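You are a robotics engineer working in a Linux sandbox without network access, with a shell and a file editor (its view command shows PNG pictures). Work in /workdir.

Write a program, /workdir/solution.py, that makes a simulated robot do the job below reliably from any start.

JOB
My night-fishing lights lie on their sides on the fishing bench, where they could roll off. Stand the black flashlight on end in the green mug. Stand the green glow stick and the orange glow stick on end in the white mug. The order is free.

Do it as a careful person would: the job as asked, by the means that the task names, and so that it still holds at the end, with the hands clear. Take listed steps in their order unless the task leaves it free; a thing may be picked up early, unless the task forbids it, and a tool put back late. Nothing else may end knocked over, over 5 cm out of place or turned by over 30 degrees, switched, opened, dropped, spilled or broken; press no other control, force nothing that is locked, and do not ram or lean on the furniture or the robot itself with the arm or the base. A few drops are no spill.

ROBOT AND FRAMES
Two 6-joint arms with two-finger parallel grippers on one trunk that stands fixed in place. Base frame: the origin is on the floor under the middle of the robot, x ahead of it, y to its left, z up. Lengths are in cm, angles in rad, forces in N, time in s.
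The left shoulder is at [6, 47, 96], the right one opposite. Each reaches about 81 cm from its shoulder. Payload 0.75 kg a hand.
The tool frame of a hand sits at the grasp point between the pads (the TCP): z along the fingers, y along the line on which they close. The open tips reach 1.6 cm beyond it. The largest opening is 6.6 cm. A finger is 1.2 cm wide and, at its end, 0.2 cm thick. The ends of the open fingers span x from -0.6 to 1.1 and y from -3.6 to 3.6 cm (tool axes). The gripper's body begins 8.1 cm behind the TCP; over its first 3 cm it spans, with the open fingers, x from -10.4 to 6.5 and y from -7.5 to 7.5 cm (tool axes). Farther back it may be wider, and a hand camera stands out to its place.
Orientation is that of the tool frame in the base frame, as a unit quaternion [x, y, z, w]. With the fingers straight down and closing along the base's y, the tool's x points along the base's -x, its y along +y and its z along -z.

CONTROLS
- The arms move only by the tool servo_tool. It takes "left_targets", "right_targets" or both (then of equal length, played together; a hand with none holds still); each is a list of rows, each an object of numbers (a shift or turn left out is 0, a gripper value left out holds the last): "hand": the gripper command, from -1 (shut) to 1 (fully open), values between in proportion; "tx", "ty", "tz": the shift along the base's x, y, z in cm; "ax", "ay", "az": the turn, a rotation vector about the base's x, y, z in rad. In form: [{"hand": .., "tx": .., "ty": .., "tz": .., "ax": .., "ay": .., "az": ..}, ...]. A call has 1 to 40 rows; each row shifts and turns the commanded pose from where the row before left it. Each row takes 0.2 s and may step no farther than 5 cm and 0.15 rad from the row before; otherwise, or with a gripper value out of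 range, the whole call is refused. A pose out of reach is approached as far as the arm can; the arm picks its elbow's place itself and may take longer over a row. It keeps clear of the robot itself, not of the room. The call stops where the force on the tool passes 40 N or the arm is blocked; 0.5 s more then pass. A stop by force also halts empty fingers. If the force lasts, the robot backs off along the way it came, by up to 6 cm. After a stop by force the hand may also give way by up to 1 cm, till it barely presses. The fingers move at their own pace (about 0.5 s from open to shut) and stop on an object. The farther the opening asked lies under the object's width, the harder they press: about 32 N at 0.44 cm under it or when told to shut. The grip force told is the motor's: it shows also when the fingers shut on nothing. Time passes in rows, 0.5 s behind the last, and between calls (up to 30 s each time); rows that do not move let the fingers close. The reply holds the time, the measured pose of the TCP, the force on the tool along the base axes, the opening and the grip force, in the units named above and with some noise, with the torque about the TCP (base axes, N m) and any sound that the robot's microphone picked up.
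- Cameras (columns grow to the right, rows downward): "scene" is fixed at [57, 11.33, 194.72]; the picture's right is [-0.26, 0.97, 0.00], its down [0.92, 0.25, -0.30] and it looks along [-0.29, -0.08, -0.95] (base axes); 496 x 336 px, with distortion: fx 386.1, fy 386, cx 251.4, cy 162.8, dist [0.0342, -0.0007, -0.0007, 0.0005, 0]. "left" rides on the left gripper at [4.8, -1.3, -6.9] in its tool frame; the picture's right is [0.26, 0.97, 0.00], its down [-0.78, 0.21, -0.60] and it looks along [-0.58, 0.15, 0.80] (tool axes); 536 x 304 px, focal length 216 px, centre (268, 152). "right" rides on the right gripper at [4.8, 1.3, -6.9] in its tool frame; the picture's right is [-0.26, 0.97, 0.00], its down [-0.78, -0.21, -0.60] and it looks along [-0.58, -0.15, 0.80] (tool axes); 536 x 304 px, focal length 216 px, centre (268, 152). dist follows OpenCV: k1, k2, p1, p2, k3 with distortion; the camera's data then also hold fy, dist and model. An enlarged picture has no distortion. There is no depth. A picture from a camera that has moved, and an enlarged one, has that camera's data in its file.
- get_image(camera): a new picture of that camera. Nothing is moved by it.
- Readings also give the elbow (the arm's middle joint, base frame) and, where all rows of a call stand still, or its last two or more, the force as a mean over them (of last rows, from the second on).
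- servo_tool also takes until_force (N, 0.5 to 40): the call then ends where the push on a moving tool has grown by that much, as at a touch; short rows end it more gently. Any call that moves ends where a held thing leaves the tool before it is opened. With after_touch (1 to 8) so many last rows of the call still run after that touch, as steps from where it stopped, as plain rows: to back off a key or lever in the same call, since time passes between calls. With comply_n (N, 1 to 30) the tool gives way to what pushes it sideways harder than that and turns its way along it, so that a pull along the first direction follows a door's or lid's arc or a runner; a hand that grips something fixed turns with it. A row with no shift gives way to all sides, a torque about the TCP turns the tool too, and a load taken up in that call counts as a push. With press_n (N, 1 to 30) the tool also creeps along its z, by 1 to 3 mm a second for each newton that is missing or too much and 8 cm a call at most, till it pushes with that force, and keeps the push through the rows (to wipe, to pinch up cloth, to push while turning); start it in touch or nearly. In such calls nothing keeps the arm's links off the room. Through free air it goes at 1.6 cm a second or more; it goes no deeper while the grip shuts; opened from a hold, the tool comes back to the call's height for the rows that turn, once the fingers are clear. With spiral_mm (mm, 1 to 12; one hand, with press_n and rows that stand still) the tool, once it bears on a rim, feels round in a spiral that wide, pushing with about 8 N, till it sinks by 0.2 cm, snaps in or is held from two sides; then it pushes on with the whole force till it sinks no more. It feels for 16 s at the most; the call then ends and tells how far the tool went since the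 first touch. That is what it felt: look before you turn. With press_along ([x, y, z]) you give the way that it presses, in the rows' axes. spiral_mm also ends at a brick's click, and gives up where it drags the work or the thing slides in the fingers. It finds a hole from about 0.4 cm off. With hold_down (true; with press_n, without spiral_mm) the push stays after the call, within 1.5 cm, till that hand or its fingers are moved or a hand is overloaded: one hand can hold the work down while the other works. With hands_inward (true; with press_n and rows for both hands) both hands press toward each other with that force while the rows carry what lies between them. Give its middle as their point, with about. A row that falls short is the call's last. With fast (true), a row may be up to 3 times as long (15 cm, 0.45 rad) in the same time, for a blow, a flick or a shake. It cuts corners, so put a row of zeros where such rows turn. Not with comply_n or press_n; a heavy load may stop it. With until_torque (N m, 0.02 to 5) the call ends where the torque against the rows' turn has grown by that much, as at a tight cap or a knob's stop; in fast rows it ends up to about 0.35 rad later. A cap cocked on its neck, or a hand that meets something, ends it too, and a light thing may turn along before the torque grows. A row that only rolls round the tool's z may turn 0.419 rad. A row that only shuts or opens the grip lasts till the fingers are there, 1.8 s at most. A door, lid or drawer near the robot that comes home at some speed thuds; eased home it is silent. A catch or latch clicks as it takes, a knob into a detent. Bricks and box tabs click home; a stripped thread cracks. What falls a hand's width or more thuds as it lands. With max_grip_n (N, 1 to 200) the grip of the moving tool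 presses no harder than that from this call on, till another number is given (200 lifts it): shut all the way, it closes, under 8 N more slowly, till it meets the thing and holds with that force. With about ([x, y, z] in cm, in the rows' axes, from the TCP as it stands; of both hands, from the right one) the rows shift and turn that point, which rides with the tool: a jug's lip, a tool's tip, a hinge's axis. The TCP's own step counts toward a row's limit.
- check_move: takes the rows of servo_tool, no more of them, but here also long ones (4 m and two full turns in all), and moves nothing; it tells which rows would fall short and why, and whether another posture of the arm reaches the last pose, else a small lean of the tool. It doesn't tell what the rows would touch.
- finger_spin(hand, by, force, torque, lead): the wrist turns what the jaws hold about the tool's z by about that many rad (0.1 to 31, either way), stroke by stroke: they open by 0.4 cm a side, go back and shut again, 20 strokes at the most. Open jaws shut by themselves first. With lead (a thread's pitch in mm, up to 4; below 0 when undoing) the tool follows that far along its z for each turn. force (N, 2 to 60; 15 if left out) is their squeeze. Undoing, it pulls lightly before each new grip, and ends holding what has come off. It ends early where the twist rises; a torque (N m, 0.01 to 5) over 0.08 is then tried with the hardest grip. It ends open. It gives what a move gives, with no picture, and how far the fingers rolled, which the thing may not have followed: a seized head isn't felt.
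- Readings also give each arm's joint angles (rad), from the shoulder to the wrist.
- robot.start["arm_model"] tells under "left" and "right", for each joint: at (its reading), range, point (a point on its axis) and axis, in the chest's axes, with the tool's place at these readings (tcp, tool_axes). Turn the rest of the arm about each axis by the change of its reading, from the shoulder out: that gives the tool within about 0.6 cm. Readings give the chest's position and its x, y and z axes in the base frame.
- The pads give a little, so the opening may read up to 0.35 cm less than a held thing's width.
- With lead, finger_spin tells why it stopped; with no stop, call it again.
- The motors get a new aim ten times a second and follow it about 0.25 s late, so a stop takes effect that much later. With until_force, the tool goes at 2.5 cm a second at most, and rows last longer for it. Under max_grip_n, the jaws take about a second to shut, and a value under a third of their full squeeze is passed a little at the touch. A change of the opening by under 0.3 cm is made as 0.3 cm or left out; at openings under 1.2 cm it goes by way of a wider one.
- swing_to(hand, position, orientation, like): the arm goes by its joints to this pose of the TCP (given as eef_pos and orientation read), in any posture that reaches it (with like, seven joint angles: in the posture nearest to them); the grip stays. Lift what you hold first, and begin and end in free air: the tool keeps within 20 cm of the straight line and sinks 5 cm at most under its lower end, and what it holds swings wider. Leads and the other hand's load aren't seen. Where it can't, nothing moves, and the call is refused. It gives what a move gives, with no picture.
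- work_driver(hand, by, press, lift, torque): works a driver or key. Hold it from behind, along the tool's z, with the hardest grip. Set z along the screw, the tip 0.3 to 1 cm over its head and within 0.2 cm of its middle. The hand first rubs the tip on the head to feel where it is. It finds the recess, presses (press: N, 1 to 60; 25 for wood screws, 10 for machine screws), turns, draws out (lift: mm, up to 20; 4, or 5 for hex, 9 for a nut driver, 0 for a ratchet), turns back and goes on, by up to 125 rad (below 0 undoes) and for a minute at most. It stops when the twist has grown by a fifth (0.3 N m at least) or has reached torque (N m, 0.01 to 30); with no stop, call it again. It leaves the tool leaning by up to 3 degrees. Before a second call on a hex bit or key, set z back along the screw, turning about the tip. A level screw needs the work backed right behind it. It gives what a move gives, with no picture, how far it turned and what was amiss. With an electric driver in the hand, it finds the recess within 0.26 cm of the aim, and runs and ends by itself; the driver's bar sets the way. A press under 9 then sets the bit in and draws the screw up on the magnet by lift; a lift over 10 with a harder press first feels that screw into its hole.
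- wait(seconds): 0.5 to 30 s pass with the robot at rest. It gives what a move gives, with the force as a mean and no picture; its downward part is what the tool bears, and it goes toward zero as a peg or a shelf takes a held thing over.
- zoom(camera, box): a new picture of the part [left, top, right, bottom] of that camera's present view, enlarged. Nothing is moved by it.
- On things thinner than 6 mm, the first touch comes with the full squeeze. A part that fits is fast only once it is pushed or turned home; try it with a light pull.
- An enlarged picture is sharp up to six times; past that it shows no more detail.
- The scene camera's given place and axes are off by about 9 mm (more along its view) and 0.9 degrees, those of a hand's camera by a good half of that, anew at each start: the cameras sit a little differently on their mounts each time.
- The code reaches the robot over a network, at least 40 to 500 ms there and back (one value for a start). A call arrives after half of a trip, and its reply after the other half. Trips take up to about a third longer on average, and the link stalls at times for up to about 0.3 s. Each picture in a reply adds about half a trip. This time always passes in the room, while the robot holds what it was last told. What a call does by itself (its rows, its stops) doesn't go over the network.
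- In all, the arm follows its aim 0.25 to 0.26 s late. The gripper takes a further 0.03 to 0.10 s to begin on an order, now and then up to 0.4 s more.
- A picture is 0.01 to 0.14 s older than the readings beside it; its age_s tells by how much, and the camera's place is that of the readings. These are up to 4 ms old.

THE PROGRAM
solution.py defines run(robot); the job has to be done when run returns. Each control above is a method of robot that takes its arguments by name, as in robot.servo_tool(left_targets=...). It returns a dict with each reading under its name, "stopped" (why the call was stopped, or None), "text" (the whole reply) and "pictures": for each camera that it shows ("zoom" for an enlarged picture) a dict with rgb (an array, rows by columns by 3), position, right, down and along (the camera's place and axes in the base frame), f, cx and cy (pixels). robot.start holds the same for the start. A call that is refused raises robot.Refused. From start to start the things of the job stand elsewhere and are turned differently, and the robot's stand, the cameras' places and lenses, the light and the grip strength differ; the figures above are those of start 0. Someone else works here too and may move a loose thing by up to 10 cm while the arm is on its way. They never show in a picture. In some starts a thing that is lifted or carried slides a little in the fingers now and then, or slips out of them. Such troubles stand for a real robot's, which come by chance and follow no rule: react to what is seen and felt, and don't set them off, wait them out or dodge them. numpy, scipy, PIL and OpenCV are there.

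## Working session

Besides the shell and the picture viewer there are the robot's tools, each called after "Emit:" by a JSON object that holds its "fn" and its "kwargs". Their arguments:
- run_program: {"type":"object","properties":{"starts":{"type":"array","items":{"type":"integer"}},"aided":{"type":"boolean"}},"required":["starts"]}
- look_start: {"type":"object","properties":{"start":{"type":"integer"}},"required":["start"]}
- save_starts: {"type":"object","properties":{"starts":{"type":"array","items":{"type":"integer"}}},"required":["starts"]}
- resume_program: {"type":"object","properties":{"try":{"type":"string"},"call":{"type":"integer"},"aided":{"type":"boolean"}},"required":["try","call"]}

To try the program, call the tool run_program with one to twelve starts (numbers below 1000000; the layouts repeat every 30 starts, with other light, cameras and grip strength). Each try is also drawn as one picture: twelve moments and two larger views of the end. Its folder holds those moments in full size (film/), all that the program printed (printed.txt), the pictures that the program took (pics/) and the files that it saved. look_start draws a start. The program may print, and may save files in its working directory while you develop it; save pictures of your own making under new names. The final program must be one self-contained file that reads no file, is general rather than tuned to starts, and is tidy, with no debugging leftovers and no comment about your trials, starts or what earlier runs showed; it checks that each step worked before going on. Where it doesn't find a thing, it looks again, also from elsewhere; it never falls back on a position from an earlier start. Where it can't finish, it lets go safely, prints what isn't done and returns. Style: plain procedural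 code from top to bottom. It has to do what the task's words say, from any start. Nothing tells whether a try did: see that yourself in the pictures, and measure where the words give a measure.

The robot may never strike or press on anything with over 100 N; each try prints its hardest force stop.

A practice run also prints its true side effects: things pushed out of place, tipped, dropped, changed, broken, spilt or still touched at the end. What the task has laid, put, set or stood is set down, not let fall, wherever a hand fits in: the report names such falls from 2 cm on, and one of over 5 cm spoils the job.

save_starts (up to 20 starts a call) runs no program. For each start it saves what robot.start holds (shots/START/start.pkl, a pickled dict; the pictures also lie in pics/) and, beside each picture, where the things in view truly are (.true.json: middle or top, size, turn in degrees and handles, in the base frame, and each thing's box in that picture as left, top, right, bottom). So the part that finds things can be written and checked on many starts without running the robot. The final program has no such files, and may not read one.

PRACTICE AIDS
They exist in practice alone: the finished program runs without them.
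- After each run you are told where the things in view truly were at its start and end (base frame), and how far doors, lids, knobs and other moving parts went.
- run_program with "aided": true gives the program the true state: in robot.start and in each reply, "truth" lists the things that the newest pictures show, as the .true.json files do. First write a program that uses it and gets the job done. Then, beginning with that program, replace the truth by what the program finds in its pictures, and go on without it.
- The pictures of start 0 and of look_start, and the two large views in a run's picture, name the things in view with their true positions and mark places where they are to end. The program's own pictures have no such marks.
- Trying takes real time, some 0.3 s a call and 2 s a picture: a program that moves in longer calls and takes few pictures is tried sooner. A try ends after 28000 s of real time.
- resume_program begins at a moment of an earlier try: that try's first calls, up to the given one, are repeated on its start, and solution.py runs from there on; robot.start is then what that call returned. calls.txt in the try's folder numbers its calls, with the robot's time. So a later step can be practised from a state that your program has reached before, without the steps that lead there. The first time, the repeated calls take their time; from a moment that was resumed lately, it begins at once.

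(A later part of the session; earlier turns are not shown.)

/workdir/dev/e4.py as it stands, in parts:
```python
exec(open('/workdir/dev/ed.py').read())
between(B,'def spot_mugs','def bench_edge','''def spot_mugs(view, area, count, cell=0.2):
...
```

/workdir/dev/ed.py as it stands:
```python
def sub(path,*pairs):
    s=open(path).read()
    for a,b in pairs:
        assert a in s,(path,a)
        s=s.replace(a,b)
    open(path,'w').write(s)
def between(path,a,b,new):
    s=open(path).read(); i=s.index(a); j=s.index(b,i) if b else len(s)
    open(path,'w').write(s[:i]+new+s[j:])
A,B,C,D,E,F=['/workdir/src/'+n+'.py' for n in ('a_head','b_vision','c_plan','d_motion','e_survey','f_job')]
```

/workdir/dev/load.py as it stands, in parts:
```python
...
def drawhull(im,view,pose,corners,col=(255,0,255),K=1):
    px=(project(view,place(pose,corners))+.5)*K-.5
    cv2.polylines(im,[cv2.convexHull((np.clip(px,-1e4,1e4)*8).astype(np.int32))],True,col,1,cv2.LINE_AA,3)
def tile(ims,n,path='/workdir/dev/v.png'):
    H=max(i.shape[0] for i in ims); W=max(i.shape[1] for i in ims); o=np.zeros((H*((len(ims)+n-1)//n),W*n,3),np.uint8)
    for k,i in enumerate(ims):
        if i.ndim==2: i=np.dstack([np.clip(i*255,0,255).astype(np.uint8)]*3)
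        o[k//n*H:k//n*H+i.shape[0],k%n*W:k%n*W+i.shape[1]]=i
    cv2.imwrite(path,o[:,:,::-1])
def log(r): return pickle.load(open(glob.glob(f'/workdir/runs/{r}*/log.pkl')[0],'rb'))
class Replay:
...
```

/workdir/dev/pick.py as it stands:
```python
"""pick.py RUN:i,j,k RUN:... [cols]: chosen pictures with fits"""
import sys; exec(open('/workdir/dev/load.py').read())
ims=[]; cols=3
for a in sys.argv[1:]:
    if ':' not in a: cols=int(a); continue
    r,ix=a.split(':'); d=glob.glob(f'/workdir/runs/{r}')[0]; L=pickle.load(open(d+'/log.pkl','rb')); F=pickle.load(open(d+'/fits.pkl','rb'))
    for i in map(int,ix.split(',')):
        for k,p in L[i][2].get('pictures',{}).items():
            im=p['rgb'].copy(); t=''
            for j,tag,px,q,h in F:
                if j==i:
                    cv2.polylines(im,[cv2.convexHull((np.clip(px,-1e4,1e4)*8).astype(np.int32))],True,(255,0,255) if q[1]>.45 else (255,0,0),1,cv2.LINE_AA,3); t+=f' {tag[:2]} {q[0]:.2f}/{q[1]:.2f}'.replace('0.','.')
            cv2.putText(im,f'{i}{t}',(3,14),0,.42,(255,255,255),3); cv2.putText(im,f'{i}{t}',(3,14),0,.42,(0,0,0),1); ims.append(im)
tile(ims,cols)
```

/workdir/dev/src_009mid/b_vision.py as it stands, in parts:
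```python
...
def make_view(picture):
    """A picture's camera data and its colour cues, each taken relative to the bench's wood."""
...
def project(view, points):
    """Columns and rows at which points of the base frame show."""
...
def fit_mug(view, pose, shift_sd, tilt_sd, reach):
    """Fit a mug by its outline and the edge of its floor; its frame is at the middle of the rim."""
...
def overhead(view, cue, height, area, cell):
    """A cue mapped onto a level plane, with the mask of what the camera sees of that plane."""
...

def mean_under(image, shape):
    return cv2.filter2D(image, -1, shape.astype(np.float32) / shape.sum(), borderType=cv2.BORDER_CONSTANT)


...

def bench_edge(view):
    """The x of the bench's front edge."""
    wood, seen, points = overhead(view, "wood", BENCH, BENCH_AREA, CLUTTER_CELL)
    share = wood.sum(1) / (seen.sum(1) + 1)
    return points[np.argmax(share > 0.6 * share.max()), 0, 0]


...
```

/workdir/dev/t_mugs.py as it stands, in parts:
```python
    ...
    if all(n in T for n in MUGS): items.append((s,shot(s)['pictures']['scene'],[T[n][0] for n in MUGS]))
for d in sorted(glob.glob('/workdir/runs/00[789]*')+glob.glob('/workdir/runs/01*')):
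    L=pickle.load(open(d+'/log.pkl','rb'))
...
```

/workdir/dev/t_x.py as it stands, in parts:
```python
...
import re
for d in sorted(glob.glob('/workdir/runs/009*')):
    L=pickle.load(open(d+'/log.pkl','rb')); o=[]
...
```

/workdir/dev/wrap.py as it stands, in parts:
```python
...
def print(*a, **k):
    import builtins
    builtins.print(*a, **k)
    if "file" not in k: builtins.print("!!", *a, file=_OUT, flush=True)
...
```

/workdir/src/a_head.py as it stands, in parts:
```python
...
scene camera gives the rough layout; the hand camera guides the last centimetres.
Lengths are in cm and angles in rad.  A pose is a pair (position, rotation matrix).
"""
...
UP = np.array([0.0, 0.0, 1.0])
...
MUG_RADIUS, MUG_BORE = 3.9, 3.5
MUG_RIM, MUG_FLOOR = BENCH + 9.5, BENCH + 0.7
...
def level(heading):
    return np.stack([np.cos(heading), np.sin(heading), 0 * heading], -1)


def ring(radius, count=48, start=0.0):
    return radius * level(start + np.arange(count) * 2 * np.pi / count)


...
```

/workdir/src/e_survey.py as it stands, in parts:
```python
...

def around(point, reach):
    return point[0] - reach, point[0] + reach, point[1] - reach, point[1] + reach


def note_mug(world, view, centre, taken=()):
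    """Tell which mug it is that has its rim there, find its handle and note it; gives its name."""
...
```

```bash
cd /workdir && grep -v -E "fit_mug|go_to" runs/010_start4/dev.txt | cut -c1-200 | sed -n 1,150p
```

```text
[8] survey: {'green mug': ([ 52.53, -32.5 ,  97.5 ]), 'white mug': ([49.64,  1.22, 97.5 ]), 'flashlight': ([ 41.36, -37.4 ,  89.9 ]), 'orange stick': ([53.14, 14.91, 88.7 ]), 'green stick': ([ 51.24, 
[9] swing: True [ 47.32 -32.2  108.6 ] q [ 0.35  0.3   1.08 -0.01  1.77  0.35]
[10] locate_mug: [ 49.15 -29.38  97.83] twist [ 1.86 -0.02  0.  ]
[11] swing: True [ 29.87 -46.78 116.28] q [ 0.   -0.35  1.58  0.01  1.91 -0.  ]
[11] calibrate_scene: True [-3.39  3.12  0.  ] [np.float64(0.95), np.float64(0.79)]
[11] plan_next: flashlight right direct True slant 52 inset 1.8 y [0. 1. 0.] score 5.0
[12] set_fingers: 6.6 -> 6.6 at [ 29.72 -46.84 116.24] F [11.7, 0.9, 7.3] play [ 4. 16. 10.  4.  4.  4.]
[13] swing: True [ 41.57 -46.22 100.85] q [-0.27  0.23  1.6   0.55  1.74 -2.17]
[14] fit_light: flashlight [ 39.42 -33.79  90.49] z[-0.26  0.96  0.01] q 0.94 0.94
[16] fit_light: flashlight [ 39.62 -34.62  90.62] z[-0.3   0.95  0.01] q 0.08 0.08
!! The flashlight is not where it was.
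[17] set_fingers: 6.6 -> 6.6 at [ 41.84 -41.59  96.95] F None play [ 4. 16. 10.  4.  4.  4.]
[19] swing: True [ 30.47 -47.12 116.71] q [ 0.01 -0.29  1.51 -0.03  1.96 -0.02]
[25] survey: {'green mug': ([ 49.14, -29.4 ,  97.5 ]), 'white mug': ([46.25,  4.35, 97.5 ]), 'flashlight': ([ 42.83, -37.97,  89.9 ]), 'orange stick': ([49.76, 18.03, 88.7 ]), 'green stick': ([ 47.85,
[25] plan_next: orange stick left direct True slant 60 inset 3.0 y [0. 1. 0.] score 4.8
[26] set_fingers: 4.0 -> 4.0 at [ 29.96  46.92 116.57] F None play [ 4. 16. 10.  4.  4.  4.]
[27] swing: True [ 38.93  23.32 100.2 ] q [ 0.68 -0.11  1.97 -0.17  0.82  0.33]
[28] fit_light: orange stick [51.03 16.66 88.61] z[ 0.88 -0.48 -0.01] q 0.88 0.88
[30] fit_light: orange stick [50.35 16.41 88.57] z[ 0.88 -0.48 -0.01] q 0.85 0.85
[32] fit_light: orange stick [50.06 16.04 88.62] z[ 0.87 -0.49 -0.02] q 0.85 0.85
[36] touch_down: z-nominal [6.09, 2.65, 0.69, 0.21, 0.19, 0.24] Fz [1.5, 3.1, 16.9, -2.2]
[37] set_fingers: 0.0 -> 1.44 at [46.19 18.5  90.04] F [-5.8, 3.7, -2.2] play [ 1.72 16.   10.04  1.6   4.    2.24]
[38] fit_light: orange stick [-3.22 -0.08  3.37] z[-0.85 -0.01  0.52] q 0.47 0.85
[38] fit_light: orange stick [-3.02  0.07  3.7 ] z[-0.82  0.01  0.57] q 0.50 0.88
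[38] see_held: True tip in light [ 0.32  0.03 -3.92] slant 59
[40] swing: True [ 43.65  17.02 113.6 ] q [0.44 0.18 1.24 0.6  1.39 2.19]
[41] fit_light: orange stick [-3.32 -0.07  3.47] z[-0.86 -0.01  0.51] q 0.41 0.73
[41] fit_light: orange stick [-3.52  0.03  4.04] z[-0.87 -0.02  0.5 ] q 0.50 0.89
[41] see_held: True tip in light [ 0.26  0.02 -4.06] slant 59
[41] locate_mug: [45.98  5.71 96.47] twist [-1.36 -1.01 -1.22]
[42] swing: True [ 48.19   6.96 116.08] q [0.53 0.36 1.05 0.82 1.1  2.21]
[43] fit_light: orange stick [-3.26 -0.07  3.53] z[-0.86 -0.02  0.51] q 0.37 0.66
[43] fit_light: orange stick [-2.97  0.02  4.04] z[-0.81 -0.01  0.59] q 0.25 0.51
[43] see_held: True tip in light [ 0.18  0.01 -4.04] slant 59
[45] fit_light: orange stick [-3.31 -0.07  3.55] z[-0.86 -0.02  0.51] q 0.35 0.71
[45] fit_light: orange stick [-3.55  0.03  4.24] z[-0.87 -0.03  0.5 ] q 0.29 0.52
[45] see_held: True tip in light [ 0.18  0.01 -4.1 ] slant 59
[47] fit_light: orange stick [-3.33 -0.07  3.58] z[-0.86 -0.02  0.51] q 0.38 0.68
[47] fit_light: orange stick [-2.97 -0.04  4.21] z[-0.8  -0.02  0.6 ] q 0.25 0.53
[47] see_held: True tip in light [ 0.16  0.   -4.13] slant 59
[53] touch_down: z-nominal [6.12, 0.88, 0.05, -0.17, -0.37, -0.38, -0.39] Fz [7.4, 6.8, 7.7, -2.4]
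[54] set_fingers: 2.5 -> 2.54 at [47.87  5.59 98.91] F [-6.2, 1.6, -2.4] play [ 1.72 16.   10.04  1.6   4.    2.24]
[56] set_fingers: 6.6 -> 6.54 at [ 47.36   9.68 101.28] F [15.7, -9.8, -2.0] play [ 1.72 16.   10.04  1.6   4.    2.24]
[57] locate_mug: [45.11  3.41 96.12] twist [-1.05 -0.13 -0.59]
[57] fit_light: orange stick [47.05  2.76 94.11] z[-0.11 -0.21 -0.97] q 0.57 0.57
[57] note_if_standing: True
[58] swing: True [ 30.53  47.13 117.86] q [-0.02 -0.27  1.46  0.02  2.01 -0.04]
[63] survey: {'green mug': ([ 49.13, -29.39,  97.5 ]), 'white mug': ([46.32,  4.31, 97.5 ]), 'orange stick': ([48.26,  3.66, 95.49]), 'flashlight': ([ 42.83, -37.97,  89.9 ]), 'green stick': ([ 47.82,
[63] plan_next: flashlight right direct True slant 57 inset 1.8 y [0. 1. 0.] score 4.7
[64] set_fingers: 6.6 -> 6.6 at [ 30.23 -47.07 117.17] F None play [ 3.81 16.    8.64  3.9   4.62  4.  ]
[65] swing: True [ 47.43 -48.56 101.24] q [-0.25  0.44  1.23  0.47  1.87 -2.19]
[66] fit_light: flashlight [ 43.98 -37.53  90.29] z[-0.39  0.92 -0.  ] q 0.97 0.97
[68] fit_light: flashlight [ 43.94 -37.87  90.35] z[-0.38  0.93  0.01] q 0.98 0.98
[70] fit_light: flashlight [ 43.94 -38.02  90.36] z[-0.37  0.93  0.02] q 0.89 0.89
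[76] touch_down: z-nominal [2.57, 0.93, 0.94, 0.89, -0.0, -0.31, -0.33] Fz [0.2, 5.7, 4.6, -3.6]
[77] set_fingers: 0.0 -> 3.62 at [ 45.38 -41.41  90.91] F [-7.0, 0.8, -3.6] play [ 3.14 18.17  8.6   1.6   4.46  2.43]
[78] fit_light: flashlight [-2.79  0.01  2.51] z[-0.84  0.01  0.54] q 0.42 0.63
[78] fit_light: flashlight [-2.82 -0.    2.77] z[-0.81 -0.02  0.59] q 0.44 0.51
[78] see_held: True tip in light [ 0.91  0.04 -3.09] slant 57
!!    STOPPED 79 stopped in row 10 (right hand): the held thing left the tool; the commanded pose is now the measured one
!! The flashlight is not in the fingers.
[80] swing: True [ 30.   -46.89 116.35] q [ 0.02 -0.32  1.55 -0.02  1.93 -0.  ]
[85] survey: {'green mug': ([ 49.13, -29.4 ,  97.5 ]), 'white mug': ([46.32,  4.31, 97.5 ]), 'orange stick': ([48.26,  3.66, 95.49]), 'flashlight': ([ 48.02, -42.05,  89.9 ]), 'green stick': ([ 46.32,
[85] plan_next: green stick right direct True slant 60 inset 3.0 y [-0.18  0.98  0.  ] score 4.3
[86] set_fingers: 4.0 -> 4.0 at [ 29.87 -46.88 116.37] F None play [ 3.14 18.17  8.6   1.6   4.46  2.43]
[87] swing: True [ 36.69  -6.93 100.45] q [ 1.13  0.58  1.01 -0.56  1.66  2.02]
[88] fit_light: green stick [ 45.62 -14.97  88.54] z[ 0.62 -0.78 -0.02] q 0.69 0.69
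[90] fit_light: green stick [ 46.17 -15.62  88.27] z[ 0.6  -0.8   0.01] q 0.63 0.63
[93] fit_light: green stick [ 46.54 -15.78  88.14] z[ 0.61 -0.79 -0.01] q 0.63 0.63
[98] touch_down: z-nominal [2.92, 2.72, 0.69, 0.57, 0.96, 0.43, 0.45] Fz [0.3, 0.9, 17.3, -0.2]
[99] set_fingers: 0.0 -> 1.4 at [ 43.41 -12.17  89.85] F [0.6, 6.3, -0.2] play [ 3.14 22.36  6.85  1.6   5.4   2.43]
[100] fit_light: green stick [-3.36  0.08  3.58] z[-0.87  0.01  0.5 ] q 0.37 0.52
[100] fit_light: green stick [-2.19 -0.08  3.35] z[-0.74 -0.    0.67] q 0.28 0.41
[100] see_held: True tip in light [ 0.12 -0.01 -4.16] slant 60
[102] swing: True [ 53.32 -10.4  112.68] q [0.49 0.56 0.71 0.53 1.34 2.35]
[103] fit_light: green stick [-3.3   0.11  3.62] z[-0.86  0.02  0.51] q 0.42 0.59
[103] fit_light: green stick [-1.48 -0.01  5.35] z[-0.52  0.03  0.85] q 0.30 0.56
[103] see_held: True tip in light [ 0.09 -0.   -4.13] slant 60
[103] locate_mug: [45.78  5.13 98.53] twist [ 0.74 -0.24  0.69]
[104] swing: True [ 43.11   5.15 112.68] q [0.83 0.46 1.   0.59 0.82 2.38]
[105] fit_light: green stick [-3.24  0.11  3.66] z[-0.86  0.02  0.51] q 0.37 0.55
[105] fit_light: green stick [-2.9   0.04  4.23] z[-0.81  0.01  0.59] q 0.29 0.44
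[105] see_held: True tip in light [ 0.   -0.02 -4.09] slant 60
!! The white mug doesn't show below the green stick.
[107] swing: True [ 52.12 -10.19 114.43] q [0.5  0.52 0.73 0.57 1.34 2.32]
[108] fit_light: green stick [-3.22  0.11  3.65] z[-0.86  0.02  0.51] q 0.35 0.53
[108] fit_light: green stick [-2.89  0.03  4.19] z[-0.81  0.01  0.59] q 0.31 0.46
[108] see_held: True tip in light [ 0.01 -0.02 -4.08] slant 60
[108] locate_mug: [45.87  4.87 98.52] twist [ 0.62 -0.64  0.55]
[109] swing: True [ 43.02   4.93 112.62] q [0.82 0.46 1.01 0.6  0.82 2.37]
[110] fit_light: green stick [-3.24  0.11  3.68] z[-0.86  0.02  0.51] q 0.37 0.54
[110] fit_light: green stick [-2.89  0.06  4.26] z[-0.81  0.01  0.59] q 0.29 0.44
[110] see_held: True tip in light [-0.01 -0.02 -4.1 ] slant 60
[114] fit_light: green stick [-3.24  0.11  3.69] z[-0.86  0.02  0.51] q 0.37 0.54
[114] fit_light: green stick [-2.48  0.11  4.72] z[-0.74  0.02  0.67] q 0.29 0.46
[114] see_held: True tip in light [-0.02 -0.02 -4.11] slant 60
[118] fit_light: green stick [-3.21  0.08  3.68] z[-0.87  0.01  0.5 ] q 0.21 0.30
[118] fit_light: green stick [-2.12 -0.01  3.51] z[-0.87  0.01  0.5 ] q 0.32 0.41
[118] see_held: True tip in light [-0.02 -0.02 -4.11] slant 60
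[123] touch_down: z-nominal [8.35, 6.22, 1.24, 0.98, 0.94, 0.62, 0.54] Fz [20.4, 19.5, 31.7, 17.6]
[124] set_fingers: 2.4 -> 2.36 at [44.    3.87 97.81] F [-5.3, -0.8, 17.6] play [ 2.23 17.89 13.18  2.31  2.86  1.62]
[126] set_fingers: 6.6 -> 6.58 at [42.95 -0.39 98.96] F [14.5, 14.9, -2.0] play [ 2.23 17.89 13.18  2.31  2.86  1.62]
[127] locate_mug: None twist [ 0.62 -0.64  0.55]
[127] fit_light: green stick [45.87  4.87 96.72] z[ 0.  0. -1.] q 0.00 0.00
[127] note_if_standing: False
[128] swing: True [ 30.52 -47.11 117.75] q [-0.01 -0.26  1.45  0.01  2.02 -0.03]
[133] survey: {'green mug': ([ 49.13, -29.4 ,  97.5 ]), 'white mug': ([46.27,  4.24, 97.5 ]), 'orange stick': ([48.21,  3.59, 95.49]), 'flashlight': ([ 48.02, -42.05,  89.9 ])}['orange stick']
[134] swing: True [ 39.95 -34.81 109.24] q [ 0.35  0.01  1.45 -0.01  1.68  0.34]
[136] swing: True [ 29.72 -46.74 116.12] q [ 0.01 -0.35  1.59  0.    1.9   0.01]
[138] swing: True [ 39.87 -14.59 108.49] q [ 0.77  0.43  0.88 -0.01  1.84  0.76]
[140] swing: True [ 29.43 -46.73 116.2 ] q [ 0.   -0.35  1.59  0.01  1.91  0.01]
[142] swing: True [ 39.88  11.83 109.34] q [0.8  0.55 0.64 0.   1.94 0.81]
[143] fit_light: green stick [67.18 27.41 88.7 ] z[-0.74  0.67  0.  ] q 0.00 0.00
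[143] fit_light: green stick [68.67 25.04 88.7 ] z[0.99 0.14 0.  ] q 0.00 0.00
[144] swing: True [ 29.71  47.1  116.45] q [-0.02 -0.35  1.57  0.01  1.92 -0.01]
[146] swing: True [ 39.93  29.84 108.79] q [ 0.47  0.08  1.37 -0.01  1.7   0.47]
[147] fit_light: green stick [61.94 29.67 88.7 ] z[-0.88  0.47  0.  ] q 0.05 0.05
[147] fit_light: green stick [58.72 32.23 88.69] z[-0.45  0.89 -0.  ] q 0.04 0.04
[147] fit_light: green stick [54.28 34.35 88.7 ] z[1.   0.05 0.  ] q 0.00 0.00
[148] swing: True [ 29.77  46.8  116.22] q [ 0.01 -0.35  1.58  0.    1.91  0.01]
[150] swing: True [ 38.1    3.84 106.56] q [ 1.01  0.64  0.62 -0.22  1.76  0.95]
[151] locate_mug: [47.38  3.51 97.9 ] twist [ 0.71  2.88 -0.14]
[151] fit_light: green stick [47.38  3.51 96.1 ] z[ 0.  0. -1.] q 0.00 0.00
[151] note_if_standing: False
[152] swing: True [ 29.56  46.71 116.5 ] q [ 0.   -0.35  1.57  0.01  1.92  0.01]
[152] plan_next: flashlight right direct True slant 62 inset 1.8 y [0.18 0.98 0.  ] score 2.5
[153] set_fingers: 6.6 -> 6.58 at [ 29.06 -46.79 116.26] F [1.3, -0.3, -2.0] play [ 2.23 17.89 13.18  2.31  2.86  1.62]
[154] swing: True [ 53.53 -51.41 101.72] q [-0.25  0.73  0.69  0.45  2.06 -2.47]
[155] fit_light: flashlight [ 48.76 -41.46  90.  ] z[-0.68  0.74 -0.  ] q 0.96 0.96
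[158] fit_light: flashlight [ 48.87 -41.74  90.14] z[-0.67  0.74  0.  ] q 0.95 0.95
[162] fit_light: flashlight [ 48.89 -41.98  90.22] z[-0.66  0.75  0.01] q 0.81 0.81
[166] touch_down: z-nominal [2.68, 2.97, 2.39, 0.77, 0.06, -0.18, -0.18] Fz [3.0, 0.1, 5.0, -2.7]
[167] set_fingers: 0.0 -> 3.74 at [ 51.09 -44.79  90.99] F [-6.5, 1.9, -2.7] play [ 3.8  20.22  5.62  1.6   5.98  1.62]
[168] fit_light: flashlight [-2.88 -0.01  2.47] z[-0.88  0.    0.47] q 0.46 0.66
[168] fit_light: flashlight [-1.81 -0.08  3.84] z[-0.62 -0.    0.78] q 0.20 0.27
[168] see_held: True tip in light [ 0.58 -0.41 -3.22] slant 62
[170] swing: True [ 41.46 -23.06 110.51] q [ 0.85  0.32  1.1  -0.6   1.87 -1.42]
[171] fit_light: flashlight [-2.83 -0.03  2.26] z[-0.87  0.01  0.48] q 0.70 0.84
[171] fit_light: flashlight [-2.32  0.02  1.89] z[-0.79 -0.01  0.62] q 0.39 0.43
[171] see_held: True tip in light [ 0.59 -0.74 -3.06] slant 61
[171] locate_mug: [ 48.7  -29.46  97.14] twist [0.02 0.06 0.01]
[172] swing: True [ 48.21 -28.89 108.67] q [ 0.78  0.44  1.21 -1.02  1.8  -1.34]
[173] see_held: True tip in light [ 0.59 -0.74 -3.06] slant 61
[176] see_held: True tip in light [ 0.59 -0.74 -3.06] slant 61
[179] see_held: True tip in light [ 0.59 -0.74 -3.06] slant 61
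[184] touch_down: z-nominal [5.8, 5.87, 0.69, 0.03, -0.2, -0.51, -0.53] Fz [4.4, 4.0, 4.1, -4.2]
[185] set_fingers: 4.8 -> 4.76 at [ 48.8  -29.54  97.46] F [-1.3, -2.4, -4.2] play [ 2.14 23.63  8.45  2.35  5.98  1.6 ]
[187] set_fingers: 6.6 -> 6.56 at [ 46.8  -25.62 100.06] F [-11.5, -15.1, 0.1] play [ 2.14 23.63  8.45  2.35  5.98  1.6 ]
[188] locate_mug: [ 48.88 -30.22  96.79] twist [-0.02 -0.11 -0.05]
[188] fit_light: flashlight [ 49.28 -30.72  92.73] z[ 0.04 -0.09 -1.  ] q 0.63 0.63
```

View /workdir/runs/010_start4/film.png

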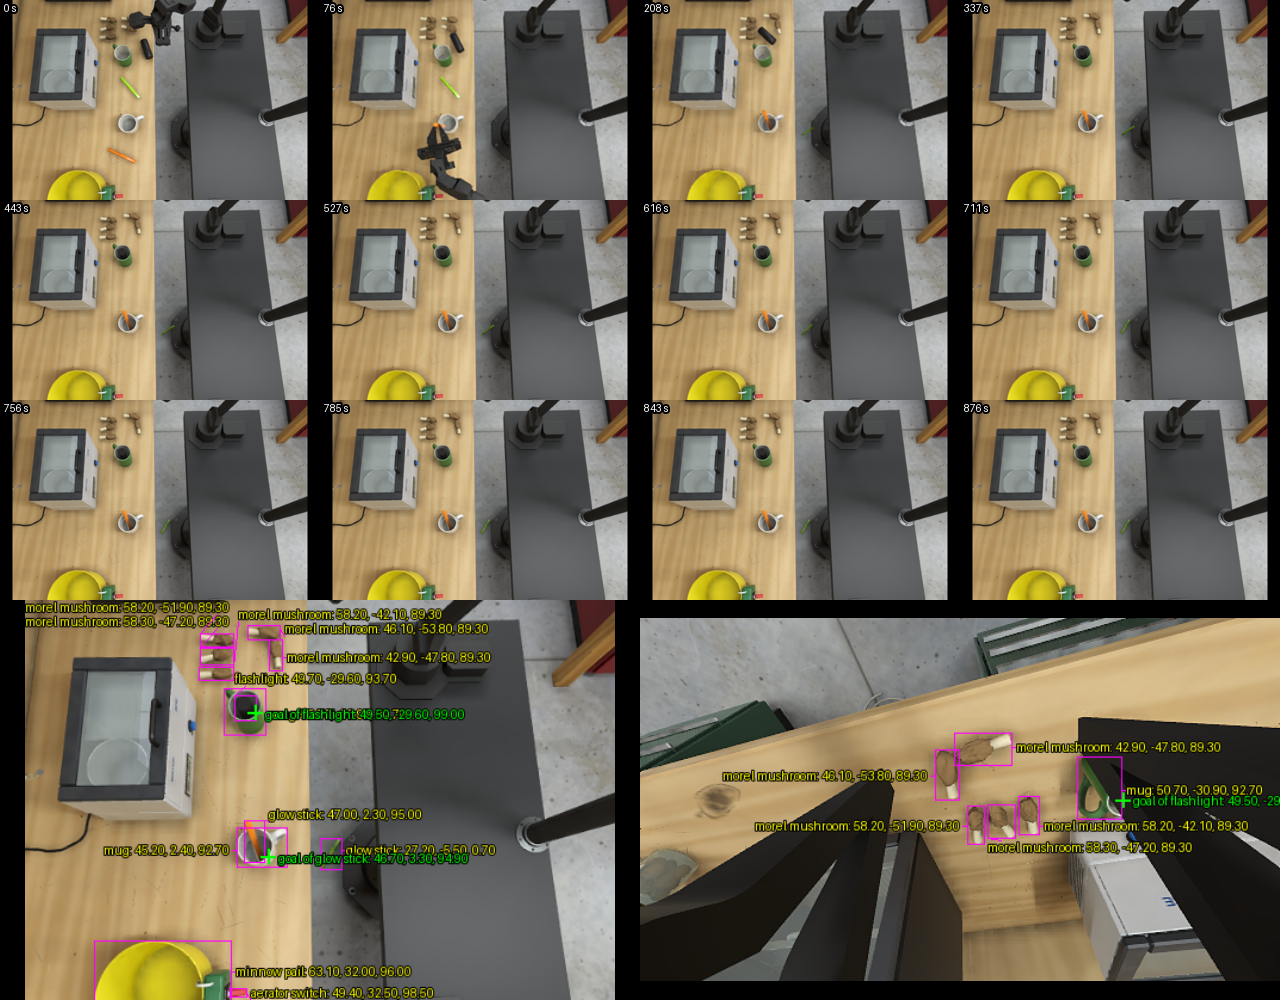

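```bash
cd /workdir && python dev/pick.py '010_start4:100,103,105,108,110,114,118,127,16' && sed -n '/^\[102\]/,/^\[127\] note/p' runs/010_start4/dev.txt | grep -E "fit_mug|go_to" | cut -c1-160; python - <<'EOF'
exec(open('/workdir/dev/load.py').read())
L=log('010_start4')
for i in (78,85,100,103,105,108,110,114,118,127):
    T=L[i][2].get('truth'); T=T['things'] if isinstance(T,dict) else T
    print(i,[(t['name'][:5],t['centre']) for t in T or [] if t['name'] in('mug','glow stick','flashlight')])
EOF
```

```text
[103] fit_mug: mug [46.04  5.12 98.38] z[-0.02  0.    1.  ] q 0.55 0.58
[103] fit_mug: mug [45.93  5.56 98.04] z[-0.01  0.03  1.  ] q 0.45 0.47
[103] fit_mug: mug [35.63 14.99 97.5 ] z[0. 0. 1.] q 0.06 0.06
[103] fit_mug: mug [36.33  3.25 97.36] z[-0.  0.  1.] q 0.16 0.16
[105] fit_mug: mug [46.38  4.53 98.52] z[-0.  0.  1.] q 0.10 0.45
[108] fit_mug: mug [45.84  4.99 98.64] z[ 0.   -0.01  1.  ] q 0.51 0.62
[108] fit_mug: mug [45.4   5.72 97.71] z[-0.    0.01  1.  ] q 0.42 0.47
[108] fit_mug: mug [34.88 15.92 97.46] z[-0.  0.  1.] q 0.08 0.08
[108] fit_mug: mug [34.62  4.64 97.56] z[0.01 0.01 1.  ] q 0.19 0.19
[110] fit_mug: mug [46.31  4.39 98.51] z[0. 0. 1.] q 0.08 0.41
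[113] go_to: True [ 43.62   4.48 111.37] err [-0.03 -0.14  0.29] 0.3
[114] fit_mug: mug [46.46  4.28 98.5 ] z[-0.  0.  1.] q 0.10 0.39
[117] go_to: True [ 43.62   4.47 107.38] err [0.03 0.12 0.22] 0.8
[118] fit_mug: mug [46.44  4.27 98.51] z[-0.  0.  1.] q 0.07 0.28
[121] go_to: True [ 43.62   4.47 102.08] err [-0.14  0.27  0.24] 0.7
[127] fit_mug: mug [45.91  3.97 98.47] z[0.   0.02 1.  ] q 0.03 0.05
[127] fit_mug: mug [47.58  3.22 97.76] z[0.03 0.01 1.  ] q 0.29 0.46
78 [('flash', [43.5, -38.3, 89.9]), ('mug', [50.7, -30.9, 92.7]), ('glow ', [46.8, -15.1, 88.7]), ('mug', [45.2, 2.5, 92.7]), ('glow ', [48.9, 4.8, 95.7])]
85 [('flash', [48.5, -42.2, 89.8]), ('mug', [50.7, -30.9, 92.7]), ('glow ', [46.8, -15.1, 88.7]), ('mug', [45.2, 2.5, 92.7]), ('glow ', [48.9, 4.8, 95.7])]
100 [('flash', [48.5, -42.2, 89.8]), ('mug', [50.7, -30.9, 92.7]), ('glow ', [46.9, -15.1, 88.7]), ('mug', [45.2, 2.5, 92.7]), ('glow ', [48.9, 4.8, 95.7])]
103 [('flash', [48.5, -42.2, 89.8]), ('mug', [50.7, -30.9, 92.7]), ('glow ', [53.5, -9.9, 107.1]), ('mug', [45.2, 2.5, 92.7]), ('glow ', [48.9, 4.8, 95.7])]
105 [('flash', [48.5, -42.2, 89.8]), ('mug', [50.7, -30.9, 92.7]), ('glow ', [43.6, 7.1, 107.2]), ('mug', [45.2, 2.5, 92.7]), ('glow ', [48.9, 4.8, 95.7])]
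108 [('flash', [48.5, -42.2, 89.8]), ('mug', [50.7, -30.9, 92.7]), ('glow ', [52.5, -9.4, 108.9]), ('mug', [45.2, 2.5, 92.7]), ('glow ', [48.9, 4.8, 95.7])]
110 [('flash', [48.5, -42.2, 89.8]), ('mug', [50.7, -30.9, 92.7]), ('glow ', [43.4, 6.9, 107.2]), ('mug', [45.2, 2.5, 92.7]), ('glow ', [48.9, 4.8, 95.7])]
114 [('flash', [48.5, -42.2, 89.8]), ('mug', [50.7, -30.9, 92.7]), ('glow ', [44.0, 6.4, 106.2]), ('mug', [45.2, 2.5, 92.7]), ('glow ', [48.9, 4.8, 95.7])]
118 [('flash', [48.5, -42.2, 89.8]), ('mug', [50.7, -30.9, 92.7]), ('glow ', [43.7, 6.6, 104.5]), ('mug', [45.2, 2.5, 92.8]), ('glow ', [46.6, 5.7, 95.6])]
127 [('flash', [48.5, -42.2, 89.8]), ('mug', [50.7, -30.9, 92.7]), ('glow ', [25.2, -1.5, 4.5]), ('mug', [45.2, 2.4, 92.7]), ('glow ', [47.0, 2.3, 95.0])]
```

View /workdir/dev/v.png

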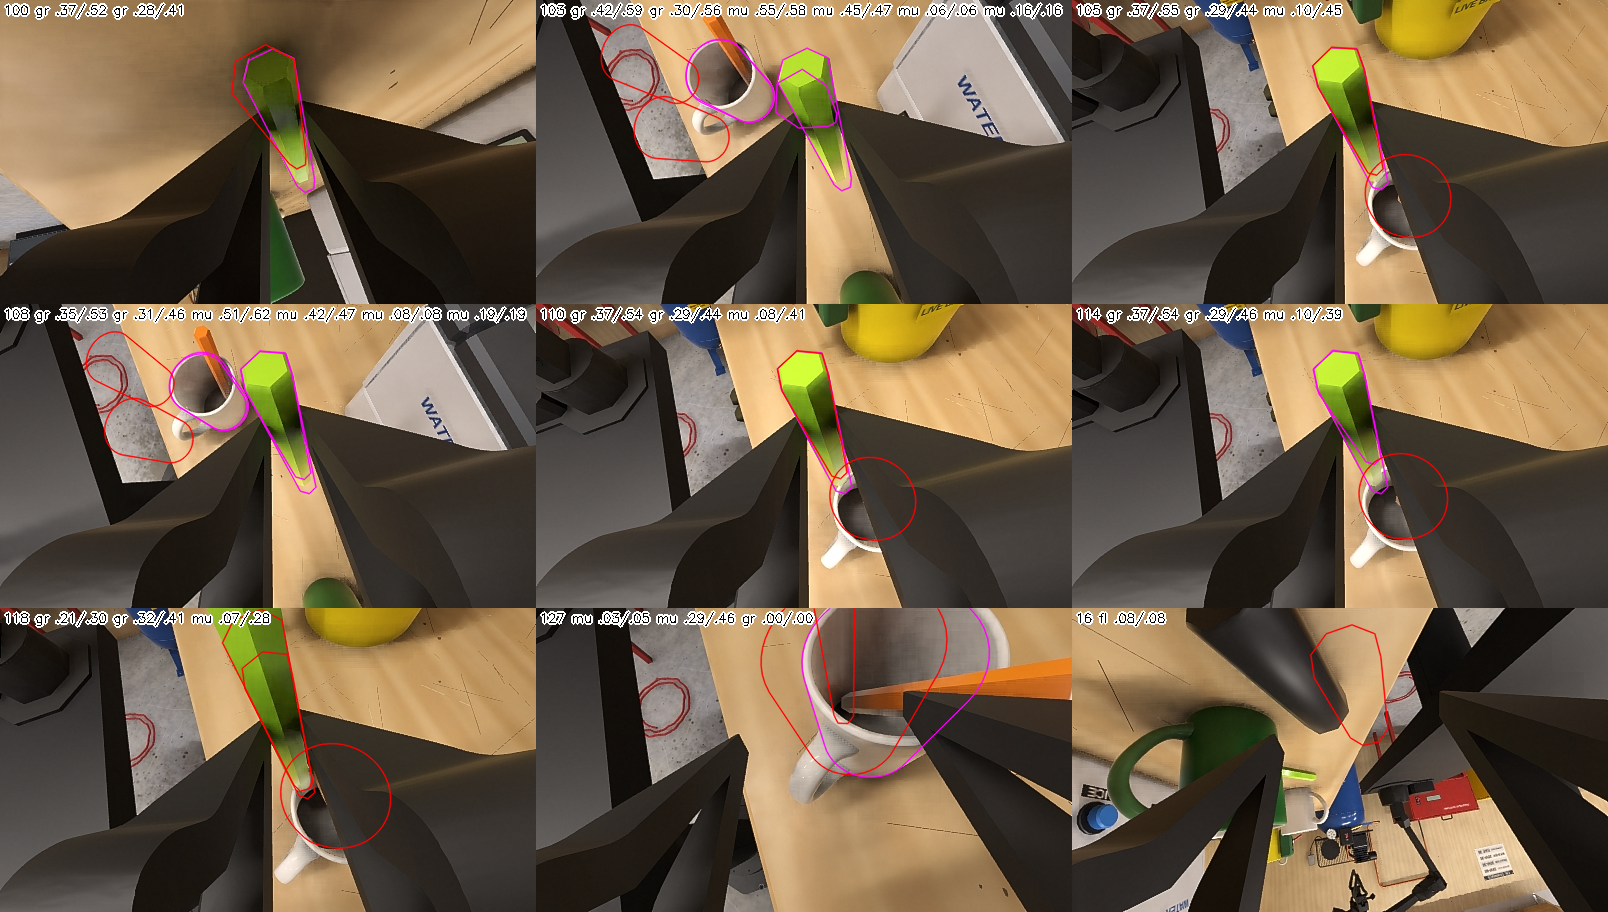

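```bash
cd /workdir && cat > dev/hovers.py <<'EOF'
"""collect the over-the-mug views of all runs -> dev/hovers.pkl"""
exec(open('/workdir/dev/load.py').read())
import re
out=[]
for d in sorted(glob.glob('/workdir/runs/009*')+glob.glob('/workdir/runs/01*')):
    try: L=pickle.load(open(d+'/log.pkl','rb')); F=pickle.load(open(d+'/fits.pkl','rb'))
    except Exception: continue
    lines=open(d+'/dev.txt').read().splitlines(); name=None
    for k,l in enumerate(lines):
        m=re.match(r'\[(\d+)\] plan_next: (\w+)',l)
        if m: name={'flashlight':'flashlight','green':'green stick','orange':'orange stick'}[m[2]]
        m=re.match(r'\[(\d+)\] see_held',l)
        if m and k+2<len(lines):
            i=int(m[1]); own=[x for x in lines if x.startswith(f'[{i}] ')]
            if any('locate_mug' in x for x in own) or not any('fit_mug' in x for x in own): continue
            f=[f for f in F if f[0]==i and f[1]=='mug'][-1]
            T=L[i][2].get('truth'); 
            if T is None: continue
            T=T['things'] if isinstance(T,dict) else T; p=list(L[i][2]['pictures'].values())[0]
            ms=[np.r_[(np.array(t['centre'])-1.87*level(np.radians(t['yaw'])))[:2],MUG_RIM] for t in T if t['name']=='mug']
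            if not ms: continue
            c=min(ms,key=lambda c:np.linalg.norm(c-p['position']))
            out.append(dict(tag=d.split('/')[-1].replace('_start','.')+f':{i}',name=name,pic=p,hidden=np.unpackbits(f[4])[:304*536].reshape(304,536),centre=c,q=f[3],px=f[2]))
pickle.dump(out,open('/workdir/dev/hovers.pkl','wb')); print(len(out),sum(o['name']=='flashlight' for o in out))
EOF
python dev/hovers.py; python - <<'EOF'
exec(open('/workdir/dev/load.py').read())
H=pickle.load(open('/workdir/dev/hovers.pkl','rb'))
ims=[]
for h in [h for h in H if h['name']=='flashlight'][:40]:
    im=h['pic']['rgb'].copy(); cv2.drawContours(im,cv2.findContours(h['hidden'],cv2.RETR_LIST,cv2.CHAIN_APPROX_NONE)[0],-1,(0,120,255),1)
    cv2.polylines(im,[cv2.convexHull((np.clip(h['px'],-1e4,1e4)*8).astype(np.int32))],True,(255,0,255),1,cv2.LINE_AA,3)
    im=im[74:,168:368].copy(); cv2.putText(im,h['tag']+f" {h['q'][0]:.2f}/{h['q'][1]:.2f}".replace('0.','.'),(3,12),0,.42,(255,255,0),1); ims.append(im)
tile(ims,8)
EOF
```

```text
96 34
```

View /workdir/dev/v.png

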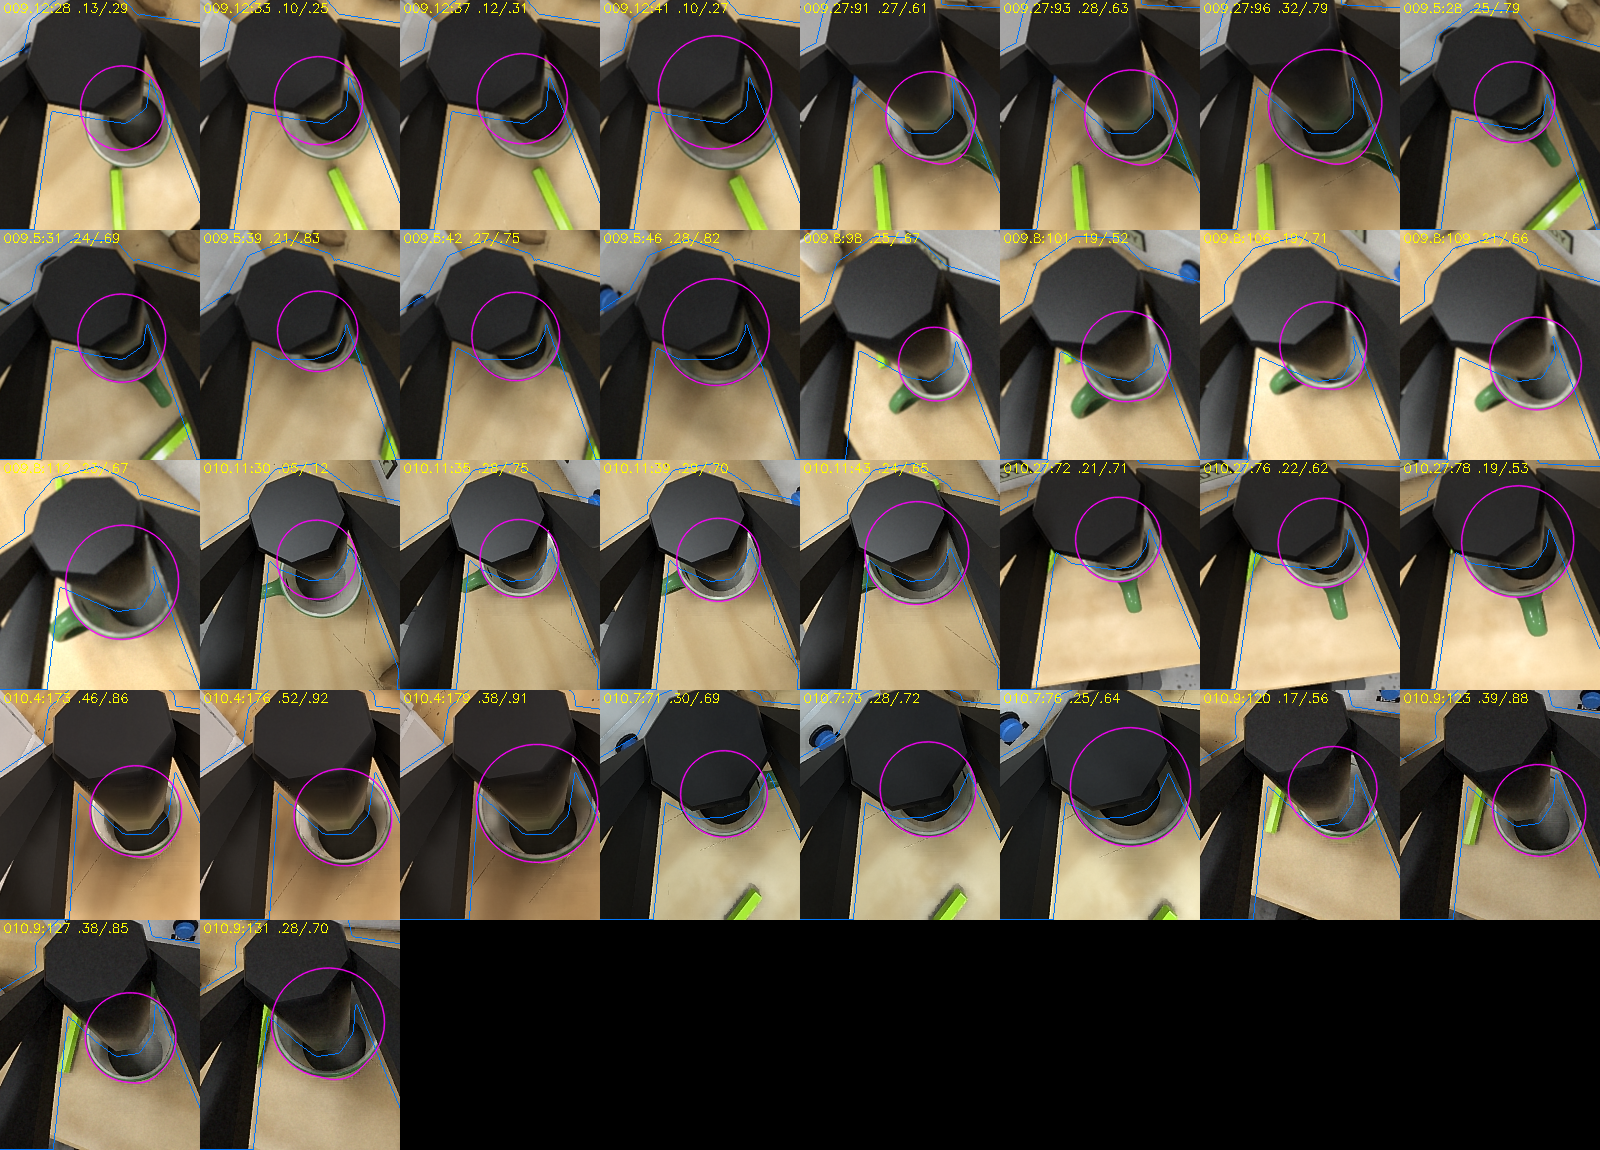

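```bash
cd /workdir && cat > /tmp/e2.py <<'EOF'
exec(open('/workdir/dev/ed.py').read())
sub(B,('''def bench_edge(view):''','''def fit_mug_below(view, centre, reach=4.0, cell=0.2):
    """Fit a mug that shows only in part, between the fingers; gives the middle of its rim or None."""
    cool, seen, points = overhead(view, "cool", centre[2], around(centre, reach + 5.4), cell)
    radius = np.hypot(*np.mgrid[-27:28, -27:28]) * cell
    kernel = 1.0 * ((radius > 2.6) & (radius < MUG_RADIUS)) - ((radius > MUG_RADIUS) & (radius < 5.2))
    distance = np.linalg.norm(points - centre, axis=2)
    score = cv2.filter2D(cool - 0.4 * seen, -1, kernel * cell ** 2, borderType=cv2.BORDER_CONSTANT) - 0.05 * distance
    score[distance > reach], fits = -np.inf, []
    for _ in range(3):
        guess = points[np.unravel_index(np.argmax(score), score.shape)]
        score[np.linalg.norm(points - guess, axis=2) < 0.8] = -np.inf
        fits.append(fit_mug(view, (guess, np.eye(3)), [0.6, 0.6, 0.3], 0.01, 8))
    return max(fits, key=lambda fit: fit[1])


def bench_edge(view):'''),
('''def mean_under(''','''def around(point, reach):
    return point[0] - reach, point[0] + reach, point[1] - reach, point[1] + reach


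def mean_under('''))
sub(E,('''def around(point, reach):
    return point[0] - reach, point[0] + reach, point[1] - reach, point[1] + reach


''',''))
EOF
python /tmp/e2.py; cat > dev/t_below.py <<'EOF'
import sys; exec(open('/workdir/dev/load.py').read())
H=pickle.load(open('/workdir/dev/hovers.pkl','rb'))
ims=[]; mode=sys.argv[1]; a,b=int(sys.argv[2]),int(sys.argv[3])
for h in [h for h in H if (h['name']=='flashlight')==(mode[0]=='f')][a:b]:
    v=make_view(h['pic']); v['hidden']=h['hidden'].copy()
    pose,s,q=fit_mug_below(v,h['centre'])
    im=h['pic']['rgb'].copy()
    if 'c' in mode: im=np.dstack([(v['cues']['cool']*255).astype(np.uint8)]*3)
    cv2.drawContours(im,cv2.findContours(h['hidden'],cv2.RETR_LIST,cv2.CHAIN_APPROX_NONE)[0],-1,(0,120,255),1)
    drawhull(im,v,pose,np.vstack([ring(MUG_RADIUS),ring(MUG_RADIUS)-9.5*UP]))
    x=int(np.clip(project(v,pose[0])[0]-80,0,376)); y=int(np.clip(project(v,pose[0])[1]-85,0,304-170))
    im=im[y:y+170,x:x+160].copy(); cv2.putText(im,h['tag'][1:]+f" {s:.2f}/{q:.2f}".replace('0.','.'),(3,12),0,.42,(255,255,0),1); ims.append(im)
tile(ims,10)
EOF
python dev/t_below.py s 0 70
```

```text
(no output)
```

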